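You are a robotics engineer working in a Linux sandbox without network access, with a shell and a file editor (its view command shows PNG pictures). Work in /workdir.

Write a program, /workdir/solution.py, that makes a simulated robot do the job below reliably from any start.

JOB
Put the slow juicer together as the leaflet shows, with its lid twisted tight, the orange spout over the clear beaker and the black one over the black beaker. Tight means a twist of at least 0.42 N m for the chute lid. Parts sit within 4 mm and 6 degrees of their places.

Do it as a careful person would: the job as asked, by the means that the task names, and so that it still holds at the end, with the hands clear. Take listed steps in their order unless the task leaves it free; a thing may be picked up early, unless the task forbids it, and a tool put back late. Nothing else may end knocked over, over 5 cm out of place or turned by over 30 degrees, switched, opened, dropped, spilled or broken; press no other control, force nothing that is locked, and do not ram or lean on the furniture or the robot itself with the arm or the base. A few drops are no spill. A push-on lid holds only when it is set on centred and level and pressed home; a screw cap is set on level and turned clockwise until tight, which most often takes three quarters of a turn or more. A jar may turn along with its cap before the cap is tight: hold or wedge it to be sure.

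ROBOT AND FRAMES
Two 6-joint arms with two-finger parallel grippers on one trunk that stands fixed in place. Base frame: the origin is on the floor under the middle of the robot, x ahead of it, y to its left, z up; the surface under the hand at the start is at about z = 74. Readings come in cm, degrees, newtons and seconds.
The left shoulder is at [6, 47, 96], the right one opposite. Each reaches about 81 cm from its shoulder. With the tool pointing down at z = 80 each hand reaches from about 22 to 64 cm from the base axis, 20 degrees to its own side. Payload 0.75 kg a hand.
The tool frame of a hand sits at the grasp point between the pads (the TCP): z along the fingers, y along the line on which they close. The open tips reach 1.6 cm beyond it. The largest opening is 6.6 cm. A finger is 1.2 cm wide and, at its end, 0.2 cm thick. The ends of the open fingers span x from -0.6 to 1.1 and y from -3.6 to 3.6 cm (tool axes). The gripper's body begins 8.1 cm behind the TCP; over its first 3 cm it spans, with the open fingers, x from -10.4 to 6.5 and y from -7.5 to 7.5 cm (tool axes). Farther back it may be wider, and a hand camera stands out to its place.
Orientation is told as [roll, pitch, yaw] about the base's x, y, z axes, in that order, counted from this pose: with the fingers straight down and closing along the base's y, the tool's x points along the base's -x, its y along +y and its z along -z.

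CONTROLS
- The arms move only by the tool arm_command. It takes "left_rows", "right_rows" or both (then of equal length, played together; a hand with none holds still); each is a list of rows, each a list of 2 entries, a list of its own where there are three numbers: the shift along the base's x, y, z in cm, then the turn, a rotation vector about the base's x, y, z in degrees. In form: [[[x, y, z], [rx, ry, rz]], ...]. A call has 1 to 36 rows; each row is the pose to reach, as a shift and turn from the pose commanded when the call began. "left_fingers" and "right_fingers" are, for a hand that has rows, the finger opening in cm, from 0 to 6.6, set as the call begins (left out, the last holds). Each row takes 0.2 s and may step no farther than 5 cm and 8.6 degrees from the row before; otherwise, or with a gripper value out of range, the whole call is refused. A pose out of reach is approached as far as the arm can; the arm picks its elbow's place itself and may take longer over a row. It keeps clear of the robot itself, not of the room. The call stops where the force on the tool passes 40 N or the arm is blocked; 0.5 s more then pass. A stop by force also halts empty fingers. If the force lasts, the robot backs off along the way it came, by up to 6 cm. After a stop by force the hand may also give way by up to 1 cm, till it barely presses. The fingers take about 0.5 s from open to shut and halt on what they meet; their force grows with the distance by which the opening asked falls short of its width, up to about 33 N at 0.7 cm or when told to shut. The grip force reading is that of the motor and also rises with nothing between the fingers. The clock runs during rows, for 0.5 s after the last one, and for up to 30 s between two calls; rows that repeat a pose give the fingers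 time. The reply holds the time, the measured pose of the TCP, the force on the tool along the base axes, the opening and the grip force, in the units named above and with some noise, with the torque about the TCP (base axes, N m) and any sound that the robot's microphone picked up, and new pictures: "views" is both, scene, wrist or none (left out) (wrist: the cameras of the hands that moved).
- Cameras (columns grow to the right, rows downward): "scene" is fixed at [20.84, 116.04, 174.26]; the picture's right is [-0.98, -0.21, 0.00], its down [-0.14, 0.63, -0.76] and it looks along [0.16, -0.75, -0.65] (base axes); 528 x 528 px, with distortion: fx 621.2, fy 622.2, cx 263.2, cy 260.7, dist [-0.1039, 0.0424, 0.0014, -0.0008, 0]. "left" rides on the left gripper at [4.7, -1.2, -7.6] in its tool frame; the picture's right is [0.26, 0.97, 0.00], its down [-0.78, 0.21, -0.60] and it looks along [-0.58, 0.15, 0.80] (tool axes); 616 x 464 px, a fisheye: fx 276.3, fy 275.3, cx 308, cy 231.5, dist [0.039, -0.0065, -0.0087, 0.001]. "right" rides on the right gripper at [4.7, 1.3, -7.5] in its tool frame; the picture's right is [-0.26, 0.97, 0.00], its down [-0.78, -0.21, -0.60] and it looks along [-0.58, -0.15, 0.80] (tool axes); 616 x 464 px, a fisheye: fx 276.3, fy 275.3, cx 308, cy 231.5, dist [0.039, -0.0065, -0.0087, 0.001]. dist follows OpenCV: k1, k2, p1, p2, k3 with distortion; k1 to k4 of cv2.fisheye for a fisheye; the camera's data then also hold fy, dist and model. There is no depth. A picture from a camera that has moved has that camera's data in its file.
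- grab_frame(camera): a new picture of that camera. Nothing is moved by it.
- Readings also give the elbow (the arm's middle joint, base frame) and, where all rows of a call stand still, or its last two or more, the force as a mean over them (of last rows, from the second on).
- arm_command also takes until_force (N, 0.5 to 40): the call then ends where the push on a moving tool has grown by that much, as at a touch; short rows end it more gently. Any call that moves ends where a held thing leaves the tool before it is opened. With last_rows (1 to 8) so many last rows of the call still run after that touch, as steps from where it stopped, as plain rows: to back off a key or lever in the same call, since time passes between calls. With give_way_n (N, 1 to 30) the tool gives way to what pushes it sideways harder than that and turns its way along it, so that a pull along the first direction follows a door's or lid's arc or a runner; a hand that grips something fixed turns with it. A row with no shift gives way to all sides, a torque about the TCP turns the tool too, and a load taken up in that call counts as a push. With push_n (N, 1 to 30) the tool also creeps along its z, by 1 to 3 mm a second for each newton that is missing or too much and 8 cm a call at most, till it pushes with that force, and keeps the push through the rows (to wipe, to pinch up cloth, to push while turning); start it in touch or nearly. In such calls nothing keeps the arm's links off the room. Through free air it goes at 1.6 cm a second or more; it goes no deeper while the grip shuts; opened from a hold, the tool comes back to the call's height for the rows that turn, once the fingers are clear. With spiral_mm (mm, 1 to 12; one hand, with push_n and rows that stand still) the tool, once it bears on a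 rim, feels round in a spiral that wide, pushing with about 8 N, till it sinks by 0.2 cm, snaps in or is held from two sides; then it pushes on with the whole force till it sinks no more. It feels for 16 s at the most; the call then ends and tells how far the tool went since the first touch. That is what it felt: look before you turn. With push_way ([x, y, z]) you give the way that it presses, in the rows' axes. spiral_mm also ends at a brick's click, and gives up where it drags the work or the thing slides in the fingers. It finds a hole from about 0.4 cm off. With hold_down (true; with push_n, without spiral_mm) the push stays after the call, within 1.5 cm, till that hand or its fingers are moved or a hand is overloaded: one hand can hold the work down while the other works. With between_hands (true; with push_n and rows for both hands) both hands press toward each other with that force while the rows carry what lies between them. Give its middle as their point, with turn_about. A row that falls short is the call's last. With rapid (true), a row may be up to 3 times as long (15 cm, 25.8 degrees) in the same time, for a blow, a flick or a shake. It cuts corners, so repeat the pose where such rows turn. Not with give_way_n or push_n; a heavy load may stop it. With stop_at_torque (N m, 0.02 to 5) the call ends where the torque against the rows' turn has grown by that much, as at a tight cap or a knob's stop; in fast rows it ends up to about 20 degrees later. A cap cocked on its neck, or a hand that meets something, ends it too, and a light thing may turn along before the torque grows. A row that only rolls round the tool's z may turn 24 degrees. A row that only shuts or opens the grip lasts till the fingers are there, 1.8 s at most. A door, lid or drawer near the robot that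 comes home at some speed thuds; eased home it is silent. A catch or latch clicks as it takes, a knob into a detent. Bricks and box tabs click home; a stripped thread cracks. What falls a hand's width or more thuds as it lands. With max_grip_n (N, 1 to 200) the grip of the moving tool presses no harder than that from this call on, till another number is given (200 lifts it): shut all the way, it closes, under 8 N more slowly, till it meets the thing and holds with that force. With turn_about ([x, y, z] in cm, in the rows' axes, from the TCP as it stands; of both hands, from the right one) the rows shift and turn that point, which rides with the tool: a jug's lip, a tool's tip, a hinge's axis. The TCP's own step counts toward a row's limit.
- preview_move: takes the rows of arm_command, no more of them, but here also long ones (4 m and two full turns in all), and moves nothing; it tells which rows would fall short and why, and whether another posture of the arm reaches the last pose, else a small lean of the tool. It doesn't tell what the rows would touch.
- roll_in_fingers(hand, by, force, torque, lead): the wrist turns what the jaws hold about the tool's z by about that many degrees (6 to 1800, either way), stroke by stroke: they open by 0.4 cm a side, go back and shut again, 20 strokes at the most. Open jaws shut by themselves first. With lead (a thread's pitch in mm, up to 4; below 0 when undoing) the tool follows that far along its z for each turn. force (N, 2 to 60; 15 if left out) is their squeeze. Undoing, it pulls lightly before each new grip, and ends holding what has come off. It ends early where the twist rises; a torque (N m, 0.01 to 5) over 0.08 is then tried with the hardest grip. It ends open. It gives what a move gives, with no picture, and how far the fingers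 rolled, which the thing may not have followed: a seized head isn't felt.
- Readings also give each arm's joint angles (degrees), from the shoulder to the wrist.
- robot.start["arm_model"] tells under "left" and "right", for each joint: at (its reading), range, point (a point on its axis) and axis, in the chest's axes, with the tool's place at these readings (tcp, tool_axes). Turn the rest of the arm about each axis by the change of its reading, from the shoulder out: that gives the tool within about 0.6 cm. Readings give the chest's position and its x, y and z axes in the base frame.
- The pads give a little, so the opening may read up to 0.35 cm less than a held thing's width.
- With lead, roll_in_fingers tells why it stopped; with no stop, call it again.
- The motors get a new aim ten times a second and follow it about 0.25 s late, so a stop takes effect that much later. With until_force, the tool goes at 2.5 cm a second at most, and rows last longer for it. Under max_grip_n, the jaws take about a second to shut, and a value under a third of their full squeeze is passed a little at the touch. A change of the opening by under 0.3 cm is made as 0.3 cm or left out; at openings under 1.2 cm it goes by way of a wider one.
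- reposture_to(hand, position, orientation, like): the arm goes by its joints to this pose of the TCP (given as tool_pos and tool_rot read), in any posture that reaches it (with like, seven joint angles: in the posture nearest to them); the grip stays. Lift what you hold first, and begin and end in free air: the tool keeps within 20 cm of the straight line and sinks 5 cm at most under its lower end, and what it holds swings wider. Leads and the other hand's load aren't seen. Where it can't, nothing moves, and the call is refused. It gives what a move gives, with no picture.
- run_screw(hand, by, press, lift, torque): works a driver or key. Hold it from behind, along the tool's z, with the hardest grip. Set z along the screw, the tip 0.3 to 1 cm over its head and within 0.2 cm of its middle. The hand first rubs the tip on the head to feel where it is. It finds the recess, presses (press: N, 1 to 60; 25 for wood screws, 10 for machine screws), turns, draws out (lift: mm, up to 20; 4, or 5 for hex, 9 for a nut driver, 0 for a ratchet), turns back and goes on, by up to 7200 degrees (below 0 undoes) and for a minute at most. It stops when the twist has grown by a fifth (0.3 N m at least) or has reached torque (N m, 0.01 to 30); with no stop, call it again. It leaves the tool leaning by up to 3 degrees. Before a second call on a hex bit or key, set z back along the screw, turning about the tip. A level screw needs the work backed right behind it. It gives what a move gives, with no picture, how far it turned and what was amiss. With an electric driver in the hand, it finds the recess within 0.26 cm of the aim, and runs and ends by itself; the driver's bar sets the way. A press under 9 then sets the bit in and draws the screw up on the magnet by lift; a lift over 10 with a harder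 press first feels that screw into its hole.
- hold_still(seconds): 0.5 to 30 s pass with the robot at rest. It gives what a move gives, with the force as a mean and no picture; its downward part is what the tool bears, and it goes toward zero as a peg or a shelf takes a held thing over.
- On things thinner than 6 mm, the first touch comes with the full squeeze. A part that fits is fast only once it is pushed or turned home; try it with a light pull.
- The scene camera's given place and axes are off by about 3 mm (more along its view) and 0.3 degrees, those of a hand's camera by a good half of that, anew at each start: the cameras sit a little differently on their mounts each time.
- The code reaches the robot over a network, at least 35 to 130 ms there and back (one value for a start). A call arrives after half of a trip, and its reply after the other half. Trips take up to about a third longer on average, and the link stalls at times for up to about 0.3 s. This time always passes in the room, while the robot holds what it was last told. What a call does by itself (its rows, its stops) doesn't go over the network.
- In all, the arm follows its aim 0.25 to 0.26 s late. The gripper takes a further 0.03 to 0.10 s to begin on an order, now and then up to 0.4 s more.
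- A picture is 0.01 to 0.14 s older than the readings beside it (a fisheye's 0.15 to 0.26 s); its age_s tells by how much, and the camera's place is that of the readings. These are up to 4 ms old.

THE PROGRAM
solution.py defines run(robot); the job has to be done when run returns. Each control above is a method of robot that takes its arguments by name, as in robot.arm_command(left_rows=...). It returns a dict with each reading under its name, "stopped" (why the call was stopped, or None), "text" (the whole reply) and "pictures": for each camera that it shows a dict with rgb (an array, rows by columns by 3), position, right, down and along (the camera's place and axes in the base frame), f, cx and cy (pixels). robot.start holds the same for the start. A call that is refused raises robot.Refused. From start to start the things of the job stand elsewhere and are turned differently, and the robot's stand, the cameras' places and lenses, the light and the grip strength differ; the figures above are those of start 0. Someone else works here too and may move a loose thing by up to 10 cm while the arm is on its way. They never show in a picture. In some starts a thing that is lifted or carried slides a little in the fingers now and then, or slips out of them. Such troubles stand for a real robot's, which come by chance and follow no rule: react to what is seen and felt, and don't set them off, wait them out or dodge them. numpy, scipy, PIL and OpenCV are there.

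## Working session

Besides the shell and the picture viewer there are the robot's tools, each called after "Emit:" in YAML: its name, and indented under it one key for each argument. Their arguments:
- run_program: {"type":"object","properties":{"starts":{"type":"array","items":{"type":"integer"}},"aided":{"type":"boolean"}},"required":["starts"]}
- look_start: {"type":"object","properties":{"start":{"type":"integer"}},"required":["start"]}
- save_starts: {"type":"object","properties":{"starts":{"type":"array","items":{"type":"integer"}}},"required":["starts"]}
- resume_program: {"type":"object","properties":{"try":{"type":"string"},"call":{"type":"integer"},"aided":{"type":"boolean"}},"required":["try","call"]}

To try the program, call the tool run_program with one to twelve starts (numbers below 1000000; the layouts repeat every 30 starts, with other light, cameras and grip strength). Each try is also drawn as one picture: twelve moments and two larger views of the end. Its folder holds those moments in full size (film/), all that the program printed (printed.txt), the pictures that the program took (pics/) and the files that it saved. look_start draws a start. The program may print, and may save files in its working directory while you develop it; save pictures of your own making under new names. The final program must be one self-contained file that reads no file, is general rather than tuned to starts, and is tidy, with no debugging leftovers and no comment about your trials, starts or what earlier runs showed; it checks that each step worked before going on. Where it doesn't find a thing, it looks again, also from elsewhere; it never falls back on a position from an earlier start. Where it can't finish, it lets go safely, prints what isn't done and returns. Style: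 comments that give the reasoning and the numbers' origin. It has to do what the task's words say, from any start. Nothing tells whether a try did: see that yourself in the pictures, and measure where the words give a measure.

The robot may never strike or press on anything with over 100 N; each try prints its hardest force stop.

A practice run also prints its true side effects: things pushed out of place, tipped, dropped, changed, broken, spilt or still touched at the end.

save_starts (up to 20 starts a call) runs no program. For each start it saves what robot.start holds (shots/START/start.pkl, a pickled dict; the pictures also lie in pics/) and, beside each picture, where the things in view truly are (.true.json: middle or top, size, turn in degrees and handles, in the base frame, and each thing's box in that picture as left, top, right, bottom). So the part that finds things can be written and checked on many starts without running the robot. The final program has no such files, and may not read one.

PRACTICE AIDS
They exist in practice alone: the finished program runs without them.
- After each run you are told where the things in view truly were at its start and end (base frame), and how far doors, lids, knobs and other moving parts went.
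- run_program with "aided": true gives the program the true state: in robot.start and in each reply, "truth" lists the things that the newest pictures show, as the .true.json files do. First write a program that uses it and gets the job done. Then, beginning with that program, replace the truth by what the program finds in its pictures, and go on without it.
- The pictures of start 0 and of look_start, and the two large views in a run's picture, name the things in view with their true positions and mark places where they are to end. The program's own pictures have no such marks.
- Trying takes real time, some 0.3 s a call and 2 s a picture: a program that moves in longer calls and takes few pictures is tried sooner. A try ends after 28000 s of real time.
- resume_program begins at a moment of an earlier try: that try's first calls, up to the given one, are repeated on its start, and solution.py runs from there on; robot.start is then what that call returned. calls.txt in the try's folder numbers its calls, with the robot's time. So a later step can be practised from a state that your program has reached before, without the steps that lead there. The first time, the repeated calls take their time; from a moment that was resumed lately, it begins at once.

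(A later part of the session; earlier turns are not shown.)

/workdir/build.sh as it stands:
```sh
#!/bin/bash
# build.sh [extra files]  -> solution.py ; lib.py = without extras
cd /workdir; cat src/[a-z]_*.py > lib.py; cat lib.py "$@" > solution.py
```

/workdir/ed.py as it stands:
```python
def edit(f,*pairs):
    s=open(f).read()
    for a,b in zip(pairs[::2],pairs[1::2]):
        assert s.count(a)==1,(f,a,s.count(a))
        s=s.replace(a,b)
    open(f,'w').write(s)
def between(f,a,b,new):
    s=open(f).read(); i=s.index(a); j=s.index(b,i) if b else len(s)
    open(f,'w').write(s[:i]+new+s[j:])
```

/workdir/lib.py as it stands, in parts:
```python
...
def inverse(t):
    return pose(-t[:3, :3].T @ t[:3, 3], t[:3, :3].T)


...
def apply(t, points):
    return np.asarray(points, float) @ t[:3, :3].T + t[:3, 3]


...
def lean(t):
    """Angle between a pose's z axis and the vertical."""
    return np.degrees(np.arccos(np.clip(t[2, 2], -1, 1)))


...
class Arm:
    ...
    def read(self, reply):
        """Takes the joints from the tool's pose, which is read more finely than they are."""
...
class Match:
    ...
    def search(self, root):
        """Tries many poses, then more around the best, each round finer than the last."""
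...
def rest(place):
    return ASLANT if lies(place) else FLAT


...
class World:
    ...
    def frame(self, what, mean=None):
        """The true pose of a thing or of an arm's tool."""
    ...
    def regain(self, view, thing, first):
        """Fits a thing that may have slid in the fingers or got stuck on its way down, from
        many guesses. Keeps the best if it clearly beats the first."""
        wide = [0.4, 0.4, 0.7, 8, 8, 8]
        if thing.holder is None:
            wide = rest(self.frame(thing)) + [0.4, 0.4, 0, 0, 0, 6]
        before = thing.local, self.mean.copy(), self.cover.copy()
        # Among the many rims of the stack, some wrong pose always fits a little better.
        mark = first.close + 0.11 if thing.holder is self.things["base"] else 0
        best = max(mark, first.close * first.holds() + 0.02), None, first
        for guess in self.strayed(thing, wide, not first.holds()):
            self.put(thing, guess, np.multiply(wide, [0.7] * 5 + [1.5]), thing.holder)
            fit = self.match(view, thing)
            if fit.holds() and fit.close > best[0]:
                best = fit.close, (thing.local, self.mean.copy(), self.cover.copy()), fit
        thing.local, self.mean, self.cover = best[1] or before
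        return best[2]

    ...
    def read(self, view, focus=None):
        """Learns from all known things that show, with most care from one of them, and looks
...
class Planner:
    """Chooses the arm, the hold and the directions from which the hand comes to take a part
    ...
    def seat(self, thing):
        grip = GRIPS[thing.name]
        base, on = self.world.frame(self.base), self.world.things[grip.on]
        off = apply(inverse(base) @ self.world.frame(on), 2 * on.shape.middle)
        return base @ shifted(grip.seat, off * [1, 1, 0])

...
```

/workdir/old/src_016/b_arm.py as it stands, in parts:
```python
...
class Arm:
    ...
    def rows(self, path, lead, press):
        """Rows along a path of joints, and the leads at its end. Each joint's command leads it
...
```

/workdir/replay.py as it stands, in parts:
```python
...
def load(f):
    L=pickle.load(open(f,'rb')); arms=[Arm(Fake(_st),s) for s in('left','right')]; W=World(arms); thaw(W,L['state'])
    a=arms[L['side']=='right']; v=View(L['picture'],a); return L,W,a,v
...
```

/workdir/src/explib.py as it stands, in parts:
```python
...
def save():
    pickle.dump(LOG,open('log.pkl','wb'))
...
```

View /workdir/v/a.png

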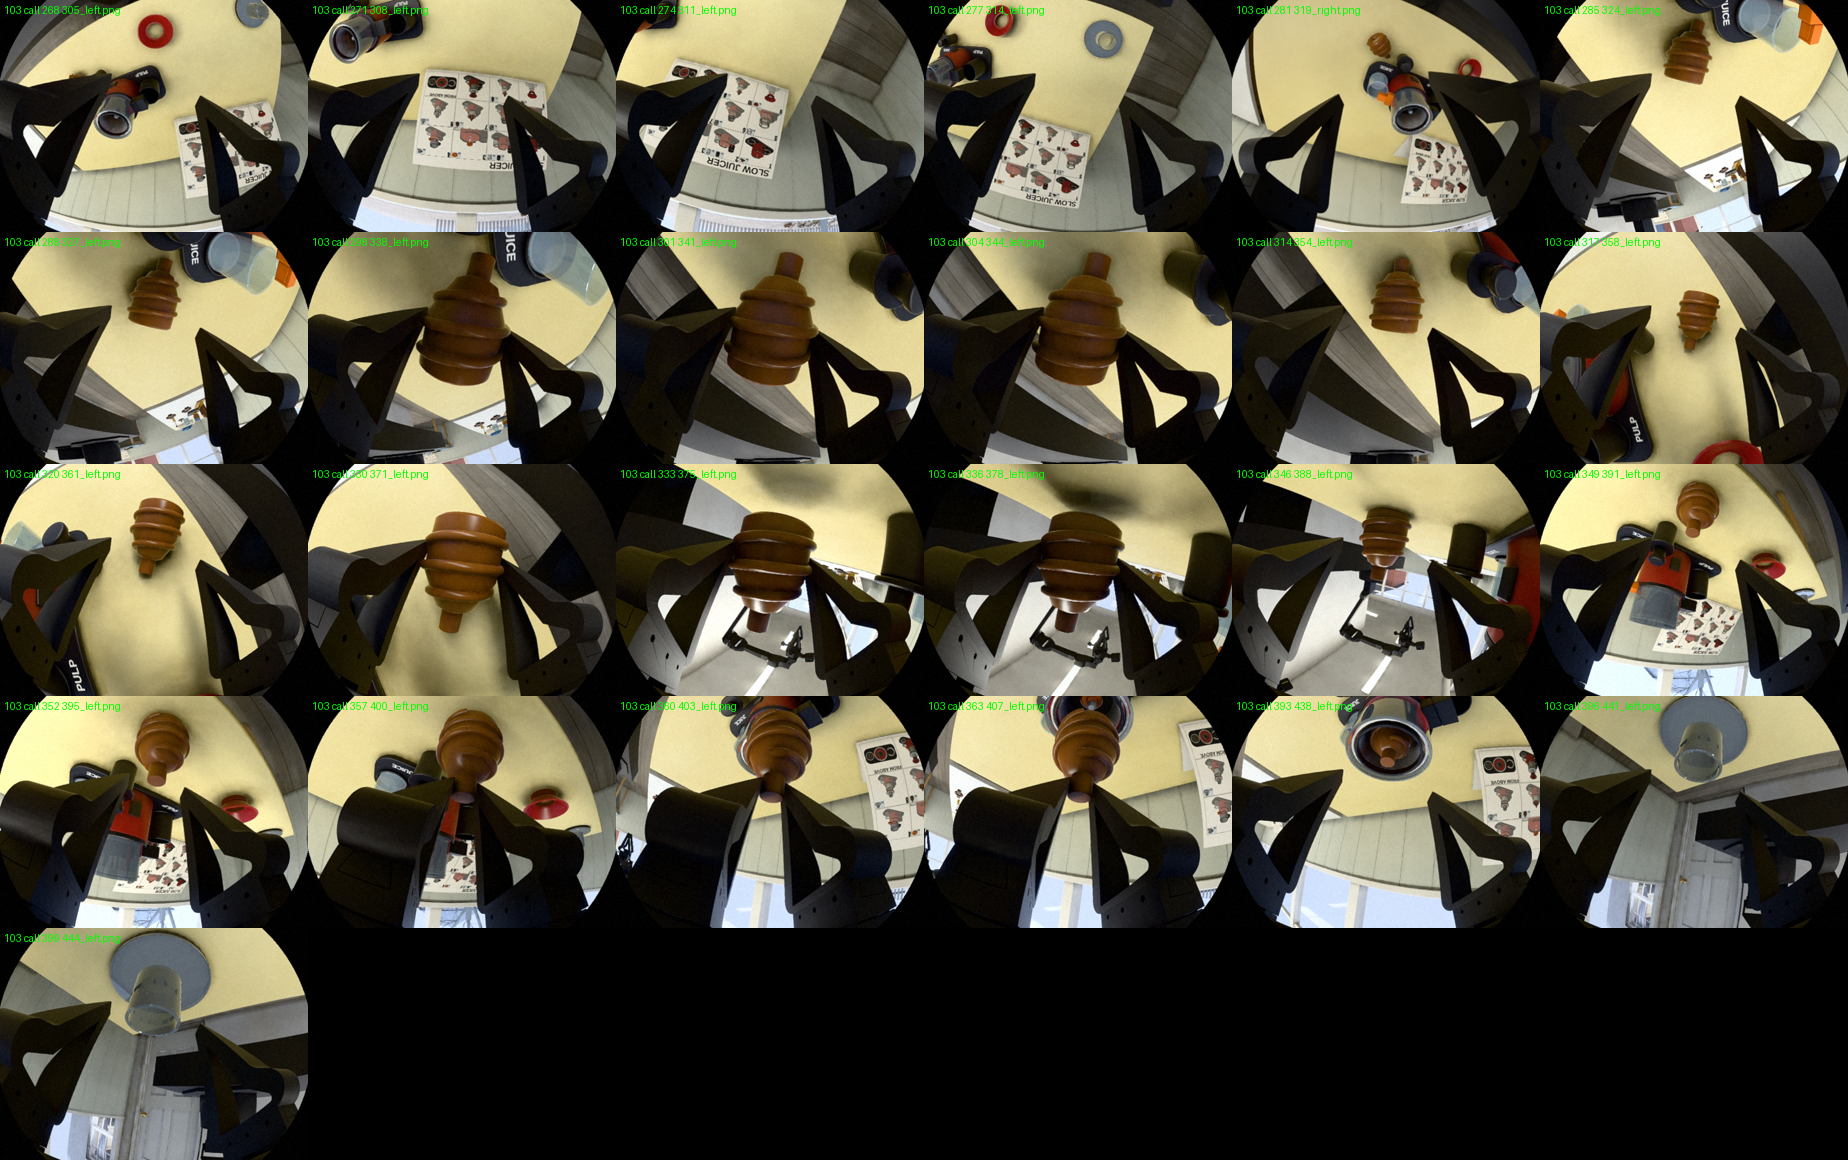

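```bash
cd /workdir; cat > hid.py <<'EOF'
import sys,glob,os
from PIL import Image, ImageDraw
# hid.py RUN starts... -> pictures that follow a long run of calls (= after each set-down)
run=sys.argv[1]; rows=[]
for s in sys.argv[2:]:
    d=f'runs/{run}_start{s}'
    L=[l.split() for l in open(d+'/calls.txt')]
    grabs=[int(l[0]) for l in L if l[3]=='grab_frame']
    pics=sorted([p for p in glob.glob(d+'/pics/*.png') if not os.path.basename(p).startswith('000')], key=lambda p:int(os.path.basename(p).split('_')[0]))
    gaps=[(g-h,g,p) for h,g,p in zip(grabs,grabs[1:],pics[1:])]
    lid=max(gaps)[1]
    sel=[(g,p) for n,g,p in gaps if n>=13 and 95<g]
    rows.append([(f'{s} call {g}',p) for g,p in sel][:7])
W,H=270,204
im=Image.new('RGB',(7*W,len(rows)*H))
for r,row in enumerate(rows):
    for c,(t,p) in enumerate(row):
        x=Image.open(p).convert('RGB').crop((120,0,520,302)).resize((W,H)); ImageDraw.Draw(x).text((4,H-12),t,fill=(0,255,0)); im.paste(x,(c*W,r*H))
im.save('v/a.png')
EOF
rm -f v/a.png; python hid.py 032 101 102 103 104 105 106; mv v/a.png v/b.png; python hid.py 032 107 108 110 111 112 113
```

```text
(no output)
```

View /workdir/v/b.png

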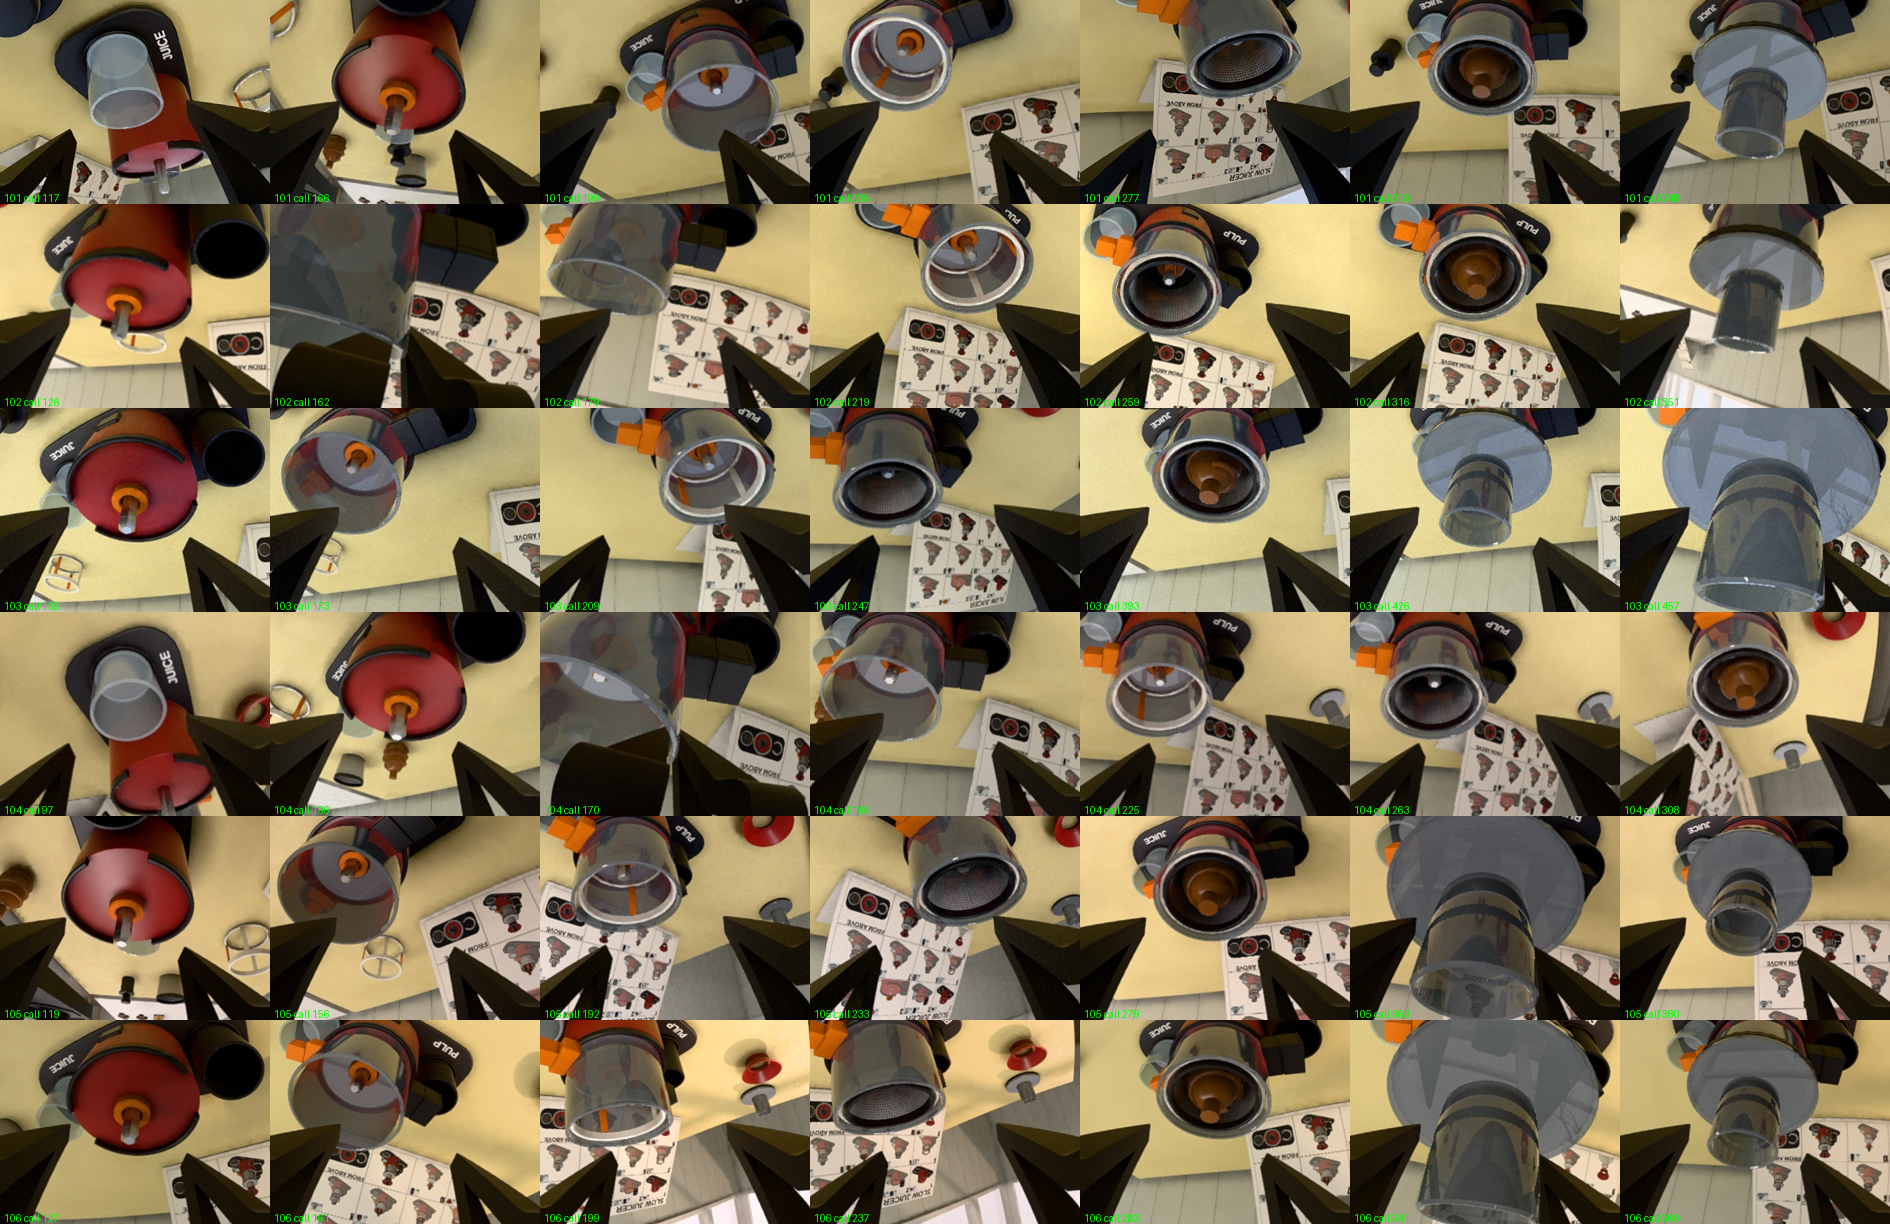

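View /workdir/v/a.png

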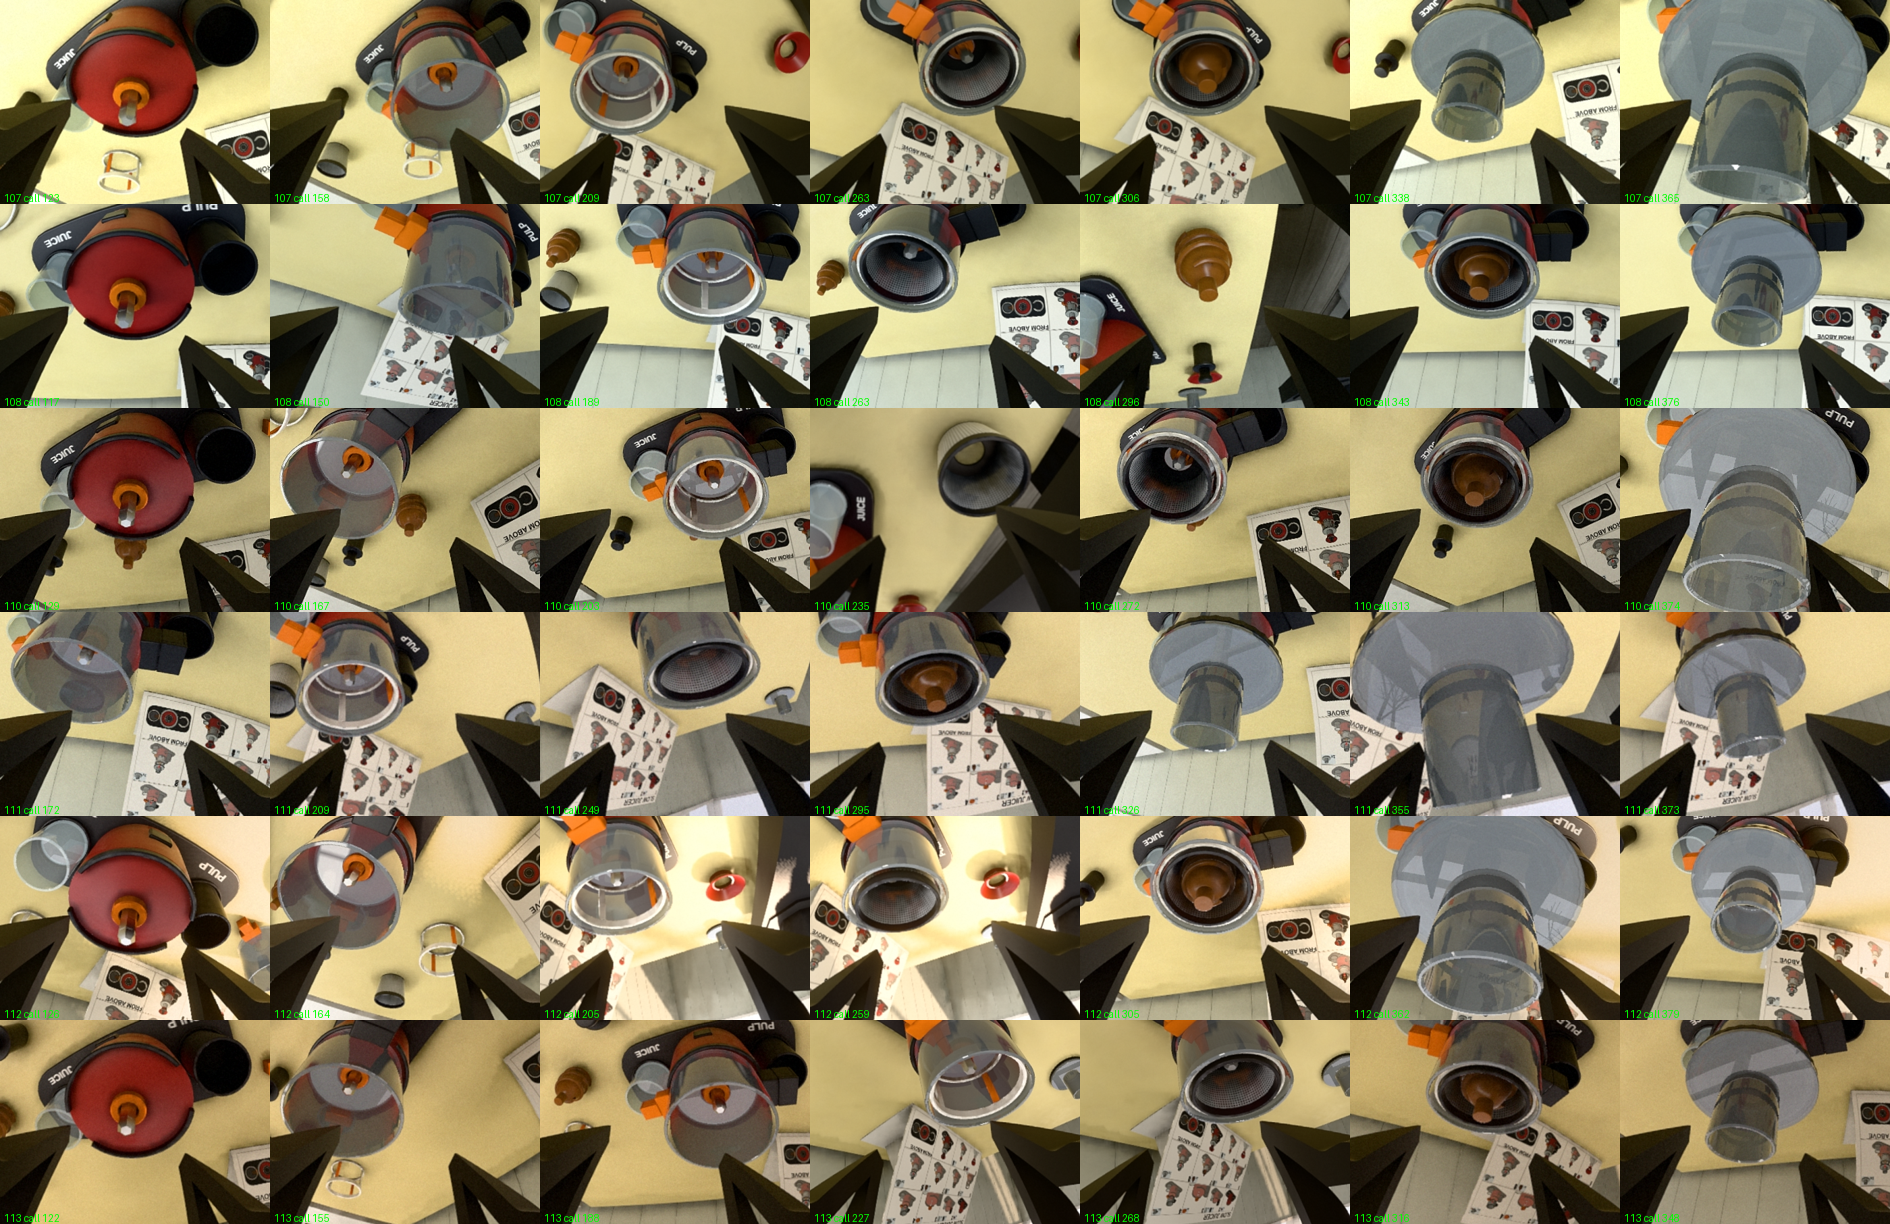

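```bash
cd /workdir; cat src/dbg.py; cat sm.sh; cat rs.py; grep -n "look 42[0-9]\|look 41[0-9]" runs/031_start100/log.txt | head; ls runs/031_start100 | grep -v look | head -30
```

```text
# ================= development hooks
import pickle, traceback
np.set_printoptions(precision=2, suppress=True, linewidth=200, floatmode='fixed')
TN={'juice beaker':'juice beaker','pulp beaker':'pulp beaker','seal':'shaft seal','chamber':'juicing chamber','cage':'wiper cage','strainer':'strainer cone','auger':'auger','funnel':'feed funnel','pusher':'food pusher','lid':'chute lid','base':'slow juicer base'}
class Spy:
    def __init__(s, robot):
        s.r=robot; s.start=robot.start; s.Refused=robot.Refused; s.n=0; s.truth={t['name']:t for t in robot.start.get('truth',[])}; s.now={}; s.t=0
    def __getattr__(s, name):
        def call(**kw):
            rep=getattr(s.r,name)(**kw); s.n+=1; s.t=rep.get('t',s.t); s.last=rep
            if rep.get('stopped'): print('  [%d] STOPPED'%s.n, rep['stopped'])
            for k in rep:
                if 'reach' in k or 'sound' in k or 'hear' in k: print('  [%d] NOTE'%s.n,k,rep[k])
            if name=='grab_frame':
                s.picture=rep['pictures'][kw['camera']]; s.now={t['name']:t for t in rep.get('truth',[])}; s.truth.update(s.now)
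            return rep
        return call
def freeze(world):
    name=lambda h: None if h is None else getattr(h,'side',None) or h.name
    return dict(mean=world.mean.copy(),cover=world.cover.copy(),bare=np.packbits(world.bare),q={a.side:(a.q.copy(),a.width,a.lag.copy(),a.mount,world.last[a]) for a in world.arms},things={n:(name(t.holder),t.local) for n,t in world.things.items()},trust={n:t.trust for n,t in world.things.items()},fell=[n for n,t in world.things.items() if t.fell])
def thaw(world,st):
    arms={a.side:a for a in world.arms}; world.mean=st['mean'].copy(); world.cover=st['cover'].copy(); world.bare=np.unpackbits(st['bare'])[:world.bare.size].reshape(world.bare.shape)>0
    for s,(q,w,lag,mount,last) in st['q'].items(): a=arms[s]; a.q,a.width,a.lag,a.mount=q,w,lag,mount; world.last[a]=last
    for n,(h,l) in st['things'].items(): world.things[n].holder=arms.get(h) or world.things.get(h); world.things[n].local=l; world.things[n].fell=n in st.get('fell',()); world.things[n].trust=st.get('trust',{}).get(n,.9*(l is not None))
def true_foot(spy,n):
    t=spy.truth.get(TN[n]); return None if t is None else np.array(t['centre'])
FOCUS=[None]
_read=World.read
def read(self,view,focus=None):
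    spy=view.arm.robot; st=freeze(self); fits=_read(self,view,focus)
    if isinstance(spy,Spy) and spy.n:
        pickle.dump(dict(state=st,side=view.arm.side,picture=spy.picture,truth=spy.now,asked=focus and focus.name,focus=FOCUS[0]),open('look%03d.pkl'%spy.n,'wb'))
        out='  [%d] t%.0f look %s:'%(spy.n,spy.t,view.arm.side[0])+' '.join('%s%.0f/%.0f'%(t.name[:4],100*f.share,100*f.sharp) for t,f in fits.items() if t.holder is not None or t.name in('base',FOCUS[0]))
        th=self.things.get(FOCUS[0]); b=self.things['base']
        if th is not None and th.local is not None and b.local is not None:
            mid=lambda t:apply(self.frame(t),UP*t.shape.height/2)
            rel=mid(th)-mid(b); out+=' | rel %s lean %.1f'%(rel+UP*6.75,lean(self.frame(th)))
            if TN[th.name] in spy.now and TN['base'] in spy.truth:
                t=spy.now[TN[th.name]]; out+=' err %s truelean %s'%(rel-(np.array(t['centre'])-true_foot(spy,'base')),t['tilt'])
                if not th.shape.round: out+=' yaw %.1f/%s'%(heading(self.frame(th)[:,0]),t['yaw'])
            if th.holder is view.arm: out+=' w%.2f'%view.arm.width
            if FOCUS[0]=='lid' and 'juicing chamber' in spy.now: c=spy.now['juicing chamber']; out+=' | cham %s y%s t%s est y%.1f lid %s y%s'%(c['centre'],c['yaw'],c['tilt'],heading(self.frame(self.things['chamber'])[:,0]),spy.truth['chute lid']['centre'],spy.truth['chute lid']['yaw'])
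        print(out)
    return fits
World.read=read
_next=Planner.next_leg
def next_leg(self,thing):
    leg=_next(self,thing); FOCUS[0]=thing.name
    if leg is None: print('== no leg for',thing.name,self.world.frame(thing)[:3,2:].T); return None
    t0,t1=leg.taking,leg.setting
    print('== [%d] %s: %s tilt %d az %d>%d cost %.1f %s'%(leg.arm.robot.n,thing.name,leg.arm.side,round(180-lean(leg.hold)),heading(t0[:,2]),heading(t1[:,2]),leg.cost,'' if leg.spot is None else '%s lean %.0f'%(leg.spot[:2,3],lean(leg.spot))))
    pickle.dump(dict(freeze(self.world),truth=leg.arm.robot.truth),open('state%03d.pkl'%leg.arm.robot.n,'wb'))
    return leg
Planner.next_leg=next_leg

MOVES=[]
_follow=Arm.follow
def follow(self,path,fingers=None,lead=1.0,**kw):
    q0,l0,s0=self.q.copy(),self.lag.copy(),self.strain.copy(); r=_follow(self,path,fingers,lead,**kw)
    pickle.dump(dict(n=self.robot.n,side=self.side,q0=q0,lag0=l0,strain0=s0,path=np.array(path),lead=lead,lag1=self.lag.copy(),strain1=self.strain.copy(),q=self.q.copy(),force=self.force,torque=self.torque,width=self.width,grip=self.squeeze,stopped=r,short=False,kw=kw),open('moves.pkl','ab'))
    if kw.get('press'): print('    [%d] press %.0f az %.1f z %.2f F %s T %s w%.2f'%(self.robot.n,kw['press'],heading(self.forward(self.q)[:,2]),self.forward(self.q)[2,3],self.force,self.torque,self.width))
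    return r
Arm.follow=follow
def resumed(robot,run,call):
    spy=Spy(robot); now=robot.start; spy.start=pickle.load(open('/workdir/shots/0/start.pkl','rb')); job=Job(spy); spy.n=call
    st=pickle.load(open('/workdir/runs/%s/state%03d.pkl'%(run,call),'rb')); thaw(job.world,st); spy.truth=st.get('truth',{})
    job.active=min(job.hands.values(),key=lambda h:abs(h.tool[1,3]))
    return job

_lower=Job.lower
def lower(self,leg,lowest,aside):
    hand=self.active; log=[]; step=hand.step
    def spy(tool,foot,**kw): step(tool,foot,**kw); m=hand.miss(tool,foot); log.append('%.1f(%.0f,%.0f,%.0f|%.0f)'%(self.height(leg),*(10*m),hand.arm.force[2]))
    hand.step=spy
    try: _lower(self,leg,lowest,aside)
    finally: del hand.step; print('   [%d] down'%hand.arm.robot.n,aside,' '.join(log),'F',hand.arm.force)
Job.lower=lower
_seated=Job.seated
def seated(self,thing):
    ok=_seated(self,thing); off=self.offset(thing); m=UP*thing.shape.height/2; t=self.active.arm.robot.truth.get(TN[thing.name],{})
    print('   %s %s off %s lean %.1f yaw %.1f | true %s tilt %s yaw %s'%('SEATED' if ok else 'NOT SEATED',thing.name,apply(off,m)-m,lean(off),heading(off[:,0]),t.get('centre'),t.get('tilt'),t.get('yaw'))); return ok
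Job.seated=seated
_stroke=Planner.stroke
def stroke(self,lid):
    leg,arc=_stroke(self,lid); print('== [%d] stroke %s tilt %d az %d arc %d cost %.1f'%(leg.arm.robot.n,leg.arm.side,round(180-lean(leg.taking)),heading(leg.taking[:,2]),arc,leg.cost))
    pickle.dump(dict(freeze(self.world),truth=leg.arm.robot.truth),open('state%03d.pkl'%leg.arm.robot.n,'wb')); return leg,arc
Planner.stroke=stroke

_wind=Job.wind_in
def wind_in(self,leg,aside):
    h=self.height(leg); _wind(self,leg,aside); print('   [%d] wind %.1f > %.1f'%(self.active.arm.robot.n,h,self.height(leg)))
Job.wind_in=wind_in
import sys
_run=run
def run(robot):
    out=sys.stdout; sys.stdout=open('log.txt','w',buffering=1); spy=Spy(robot)
    try: _run(spy)
    except Exception: traceback.print_exc(file=sys.stdout)
    print('END calls %d t %.0f'%(spy.n,spy.t)); sys.stdout=out
    L=open('log.txt').read().split('\n'); print('\n'.join(l[:90] for l in L[-2:]))
#!/bin/bash
# short summary of runs: sm.sh 016
for d in runs/$1*; do echo "## ${d##*_} $(tail -1 $d/log.txt)"; grep -E "Trying|NOT SEATED|STOP|NOTE|Not done|Error|Traceback|cost .* \[|down \([-0-9]+\.|wind [0-9.]+ > ([1-9]|0.[5-9])" $d/log.txt | grep -v "hand was stopped" | sed 's/; the commanded pose.*//' | cut -c1-${2:-130} | head -${3:-14}; grep press\  $d/log.txt | grep "w4" | tail -7 | sed -E 's/.*T \[ *[-0-9.]+ +[-0-9.]+ +([-0-9.]+)\].*/\1/' | tr '\n' ' '; echo; done
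from replay import *
out=[]
for a in sys.argv[1:]:
    r,s,n=a.split(':'); out.append(show('runs/%s_start%s/look%03d.pkl'%(r,s,int(n)),size=330,S=4))
mont([o[0] for o in out],'v/a.png',4,1,labels=[o[1] for o in out])
calls.txt
film
film.png
log.txt
moves.pkl
pics
printed.txt
solution.py
state025.pkl
state054.pkl
state083.pkl
state121.pkl
state155.pkl
state191.pkl
state226.pkl
state269.pkl
state298.pkl
state345.pkl
state382.pkl
state422.pkl
```

```bash
cd /workdir; tail -22 runs/031_start100/log.txt | cut -c1-220; grep -h "SEATED" runs/031_*/log.txt runs/027_*/log.txt runs/023_*/log.txt | grep "NOT SEATED" | cut -c1-150; cat replay.py
```

```text
   [377] down (0, 0) 1.6(-1,1,-2|3) 1.1(-1,0,-3|6) 0.3(0,0,-0|3) 0.1(-0,1,-4|6) 0.1(-1,2,-9|16) F [-3.90 -1.60 15.50]
  [382] t500 look l:base92/94 lid87/80 funn94/93 | rel [ 0.10  0.00 23.19] lean 0.2 err [-0.10  0.00 -0.16] truelean 0
   SEATED funnel off [0.04 0.01 0.03] lean 0.1 yaw -139.9 | true [38.2, 13.0, 97.3] tilt 0 yaw -26.0
== [382] pusher: left tilt 20 az -119>-50 cost 0.9 
  [385] t506 look l:juic90/90 push87/88 | rel [-13.72 -12.47   3.87] lean 0.0 err [-0.02  0.03 -0.08] truelean 0
  [388] t509 look l:juic79/81 push81/78 | rel [-13.74 -12.45   3.87] lean 0.0 err [-0.04  0.05 -0.08] truelean 0
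  [394] t515 look l:push77/77 | rel [-13.80 -12.56   7.00] lean 0.6 err [-0.10  0.14 -0.05] truelean 1 w2.60
  [397] t522 look l:base71/68 lid95/95 funn100/98 juic89/83 push80/78 | rel [-1.92  2.23 31.90] lean 1.2 err [-0.02  0.03 -0.05] truelean 0 w2.60
  [400] t524 look l:funn100/97 push75/71 | rel [ 0.16  0.00 30.17] lean 0.6 err [-0.04  0.00 -0.18] truelean 2 w2.60
   [417] down (0, 0) 6.8(-0,-0,-1|3) 6.3(-0,-0,-1|3) 5.6(-0,-0,0|3) 5.2(0,-0,-0|3) 4.7(-0,0,-1|3) 4.0(0,-1,-0|2) 3.6(0,-0,-1|2) 3.0(0,0,-1|4) 2.3(-1,-0,0|3) 1.7(-0,-1,1|3) 1.3(1,1,-0|3) 0.9(0,1,-1|3) 0.3(-1,1,-1|4) 0.3(-
  [422] t544 look l:base70/71 lid90/90 funn100/100 pulp64/62 juic86/95 push79/72 | rel [ 0.32 -0.25 23.03] lean 15.8 err [ 0.32 -0.25  0.58] truelean 0
   NOT SEATED pusher off [0.24 0.19 0.92] lean 16.0 yaw 170.0 | true [38.0, 13.0, 96.4] tilt 0 yaw 152.0
== [422] pusher: left tilt 20 az -46>-50 cost 0.7 
  [425] t548 look l:lid93/91 funn90/91 juic86/84 push68/67 | rel [ 0.36 -0.31 22.79] lean 16.2 err [ 0.36 -0.31  0.34] truelean 0
  [428] t551 look l:lid88/88 funn86/90 push69/72 | rel [ 0.41 -0.38 22.58] lean 16.5 err [ 0.41 -0.38  0.13] truelean 0
  [433] t558 look l:funn83/81 push79/74 | rel [ 0.03  0.13 30.39] lean 3.0 err [-0.07  0.13 -0.16] truelean 1 w2.60
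  [436] t562 look l:lid83/84 funn97/97 juic69/60 push81/75 | rel [-9.51 -4.31 31.91] lean 0.7 err [-0.01  0.09 -0.14] truelean 2 w2.60
  [439] t566 look l:funn100/98 push81/81 | rel [ 0.05 -0.18 30.52] lean 0.5 err [-0.05  0.02 -0.13] truelean 2 w2.60
   [460] down (0, 0) 6.9(0,-1,-1|3) 6.4(-1,-1,-2|2) 5.6(-1,-1,1|3) 5.0(1,1,1|2) 4.5(-1,-2,1|0) 4.3(-3,0,-3|7) 3.6(1,0,-1|3) 3.0(1,0,-1|3) 2.2(1,0,2|4) 1.9(0,1,-1|3) 1.2(0,0,1|3) 0.7(-0,0,-0|4) 0.3(0,0,-1|4) 0.3(-1,1,-6|7
  [465] t588 look l:lid90/89 funn97/95 juic78/72 push79/86 | rel [ 0.10 -0.03 22.11] lean 0.5 err [ 0.10 -0.13 -0.34] truelean 0
   SEATED pusher off [-0.00 -0.05  0.00] lean 0.4 yaw 169.9 | true [38.0, 13.1, 96.4] tilt 0 yaw 152.0
END calls 466 t 593
   NOT SEATED pusher off [0.24 0.19 0.92] lean 16.0 yaw 170.0 | true [38.0, 13.0, 96.4] tilt 0 yaw 152.0
   NOT SEATED chamber off [-0.10 -0.12  0.36] lean 5.1 yaw 3.5 | true [42.8, 18.1, 87.6] tilt 5 yaw -86.0
   NOT SEATED funnel off [ 0.01 -0.21  0.37] lean 7.3 yaw -126.4 | true [37.8, 12.7, 97.6] tilt 8 yaw -25.0
   NOT SEATED lid off [0.09 0.45 0.12] lean 6.1 yaw 154.8 | true [48.4, -2.5, 94.0] tilt 6 yaw -167.0
from dev import *
import lib
_src=open('src/dbg.py').read(); exec(_src[_src.index('def freeze'):_src.index('def true_foot')])
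_st=pickle.load(open('shots/0/start.pkl','rb'))
def load(f):
    L=pickle.load(open(f,'rb')); arms=[Arm(Fake(_st),s) for s in('left','right')]; W=World(arms); thaw(W,L['state'])
    a=arms[L['side']=='right']; v=View(L['picture'],a); return L,W,a,v
def show(f,names=None,crop=True,size=390,S=2):
    L,W,a,v=load(f); ms=[]; lab=f[-7:-4]
    orig=W.match; seen={}
    def match(view,th,*k,**kw): seen[th]=orig(view,th,*k,**kw); return seen[th]
    W.match=match; fits=W.read(v,W.things.get(L.get('asked',L['focus'])))
    for th,m in seen.items():
        if (names and th.name in names) or (not names and (th.name==L['focus'] or (not crop and m.count>10))):
            m=fits.get(th,m); ms.append(m); lab+=' %s%.0f/%.0f%s'%(th.name[:4],100*m.share,100*m.sharp,'' if th in fits else '!')
    im=draw(v,ms,S=S,crop=crop,pad=25)
    if not crop: im=im.crop((40*S,130*S,576*S,464*S))
    return fit_size(im,size),lab
if __name__=='__main__':
    d=glob.glob('runs/%s*'%sys.argv[1])[0]; out=[]
    for a in sys.argv[2:]:
        n=int(a.rstrip('f')); out.append(show('%s/look%03d.pkl'%(d,n),crop=not a.endswith('f'),size=520 if any(x.endswith('f') for x in sys.argv[2:]) else 380))
    mont([o[0] for o in out],'v/a.png',3 if out[0][0].width>400 else 4,1,labels=[o[1] for o in out])
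```

```bash
cd /workdir; python - <<'EOF'
from ed import *
edit('src/e_world.py','''            wide = rest(self.frame(thing)) + [0.4, 0.4, 0, 0, 0, 6]
        before''','''            wide = rest(self.frame(thing)) + [0.4, 0.4, 0, 0, 0, 6]
        elif thing.holder not in self.arms and thing.shape.height > 2.5 * thing.shape.radius:
            wide[3:5] = 2, 2  # a slender part that is deep in its bore can hardly lean
        before''')
EOF
./build.sh; grep -n "slender" lib.py; ls runs/031_start100/look* 2>/dev/null | wc -l; df -h /workdir | tail -1; du -sh runs
```

```text
1009:            wide[3:5] = 2, 2  # a slender part that is deep in its bore can hardly lean
78
/dev/vda        252G   12G   70G  15% /
9.9G	runs
```

```bash
cd /workdir; export OMP_NUM_THREADS=1 OPENBLAS_NUM_THREADS=1; cat > t18.py <<'EOF'
from replay import *
import re
for d in sorted(glob.glob('runs/031_start*'))[int(sys.argv[1])::2]:
    L=open(d+'/log.txt').read().split('\n')
    for a,b in zip(L,L[1:]):
        if 'SEATED' in b and ('pusher' in b or 'auger' in b):
            n=int(re.search(r'\[(\d+)\]',a).group(1)); Lk,W,arm,v=load('%s/look%03d.pkl'%(d,n)); th=W.things[Lk['asked']]
            fits=W.read(v,th); P=Planner(W); off=inverse(P.seat(th))@W.frame(th); m=th.shape.middle
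            print(d[-8:],n,th.name,th in fits,np.round(apply(off,m)-m,2),'lean %.1f'%lean(off),'| was',b.split('off')[1].split('yaw')[0])
EOF
python t18.py 0 > /tmp/a0 & python t18.py 1 > /tmp/a1; wait; cat /tmp/a0 /tmp/a1
```

```text
start100 269 auger True [0.00 0.08 0.05] lean 0.2 | was  [0.01 0.08 0.04] lean 0.2 
start100 422 pusher True [0.11 0.02 0.01] lean 0.3 | was  [0.24 0.19 0.92] lean 16.0 
start100 465 pusher True [ 0.00 -0.04  0.00] lean 0.4 | was  [-0.00 -0.05  0.00] lean 0.4 
_start90 287 auger True [-0.08  0.32  0.13] lean 0.5 | was  [-0.07  0.31  0.12] lean 0.5 
_start90 439 pusher True [-0.08 -0.01  0.04] lean 0.2 | was  [-0.08 -0.01  0.04] lean 0.3 
_start92 307 auger True [-0.01  0.09  0.06] lean 0.3 | was  [-0.01  0.10  0.05] lean 0.3 
_start92 456 pusher True [0.07 0.05 0.04] lean 0.1 | was  [0.07 0.05 0.04] lean 0.1 
_start94 290 auger True [-0.07  0.02  0.02] lean 0.2 | was  [-0.07  0.02  0.02] lean 0.2 
_start94 454 pusher True [0.03 0.04 0.03] lean 0.3 | was  [0.03 0.04 0.03] lean 0.3 
_start96 291 auger True [0.07 0.02 0.04] lean 0.4 | was  [0.06 0.03 0.04] lean 0.5 
_start96 470 pusher True [0.05 0.04 0.07] lean 0.2 | was  [0.06 0.05 0.06] lean 0.3 
_start98 290 auger True [0.03 0.03 0.02] lean 0.1 | was  [0.03 0.01 0.02] lean 0.1 
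_start98 474 pusher True [ 0.03 -0.01  0.03] lean 0.5 | was  [ 0.03 -0.01  0.02] lean 0.5 
start109 284 auger True [0.03 0.03 0.02] lean 0.2 | was  [0.03 0.05 0.01] lean 0.2 
start109 436 pusher True [-0.03  0.04  0.04] lean 0.1 | was  [-0.03  0.04  0.04] lean 0.1 
_start91 281 auger True [0.00 0.10 0.02] lean 0.4 | was  [-0.01  0.08  0.02] lean 0.3 
_start91 426 pusher True [0.02 0.06 0.05] lean 0.1 | was  [0.01 0.06 0.05] lean 0.1 
_start93 276 auger True [0.05 0.07 0.03] lean 0.2 | was  [0.05 0.07 0.04] lean 0.2 
_start93 427 pusher True [-0.01 -0.06  0.03] lean 0.4 | was  [-0.01 -0.06  0.03] lean 0.4 
_start95 293 auger True [-0.00  0.14  0.07] lean 0.6 | was  [0.01 0.12 0.07] lean 0.6 
_start95 456 pusher True [-0.01  0.06  0.04] lean 0.0 | was  [-0.02  0.06  0.04] lean 0.0 
_start97 304 auger True [0.08 0.03 0.01] lean 0.2 | was  [0.08 0.03 0.01] lean 0.2 
_start97 455 pusher True [ 0.04 -0.09  0.01] lean 0.2 | was  [ 0.05 -0.09  0.01] lean 0.2 
_start99 284 auger True [-0.00  0.02  0.03] lean 0.2 | was  [-0.02  0.02  0.03] lean 0.2 
_start99 427 pusher True [-0.02 -0.09  0.04] lean 0.3 | was  [-0.02 -0.08  0.04] lean 0.3 
```

```bash
cd /workdir; ./build.sh src/dbg.py
```

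```text
(no output)
```

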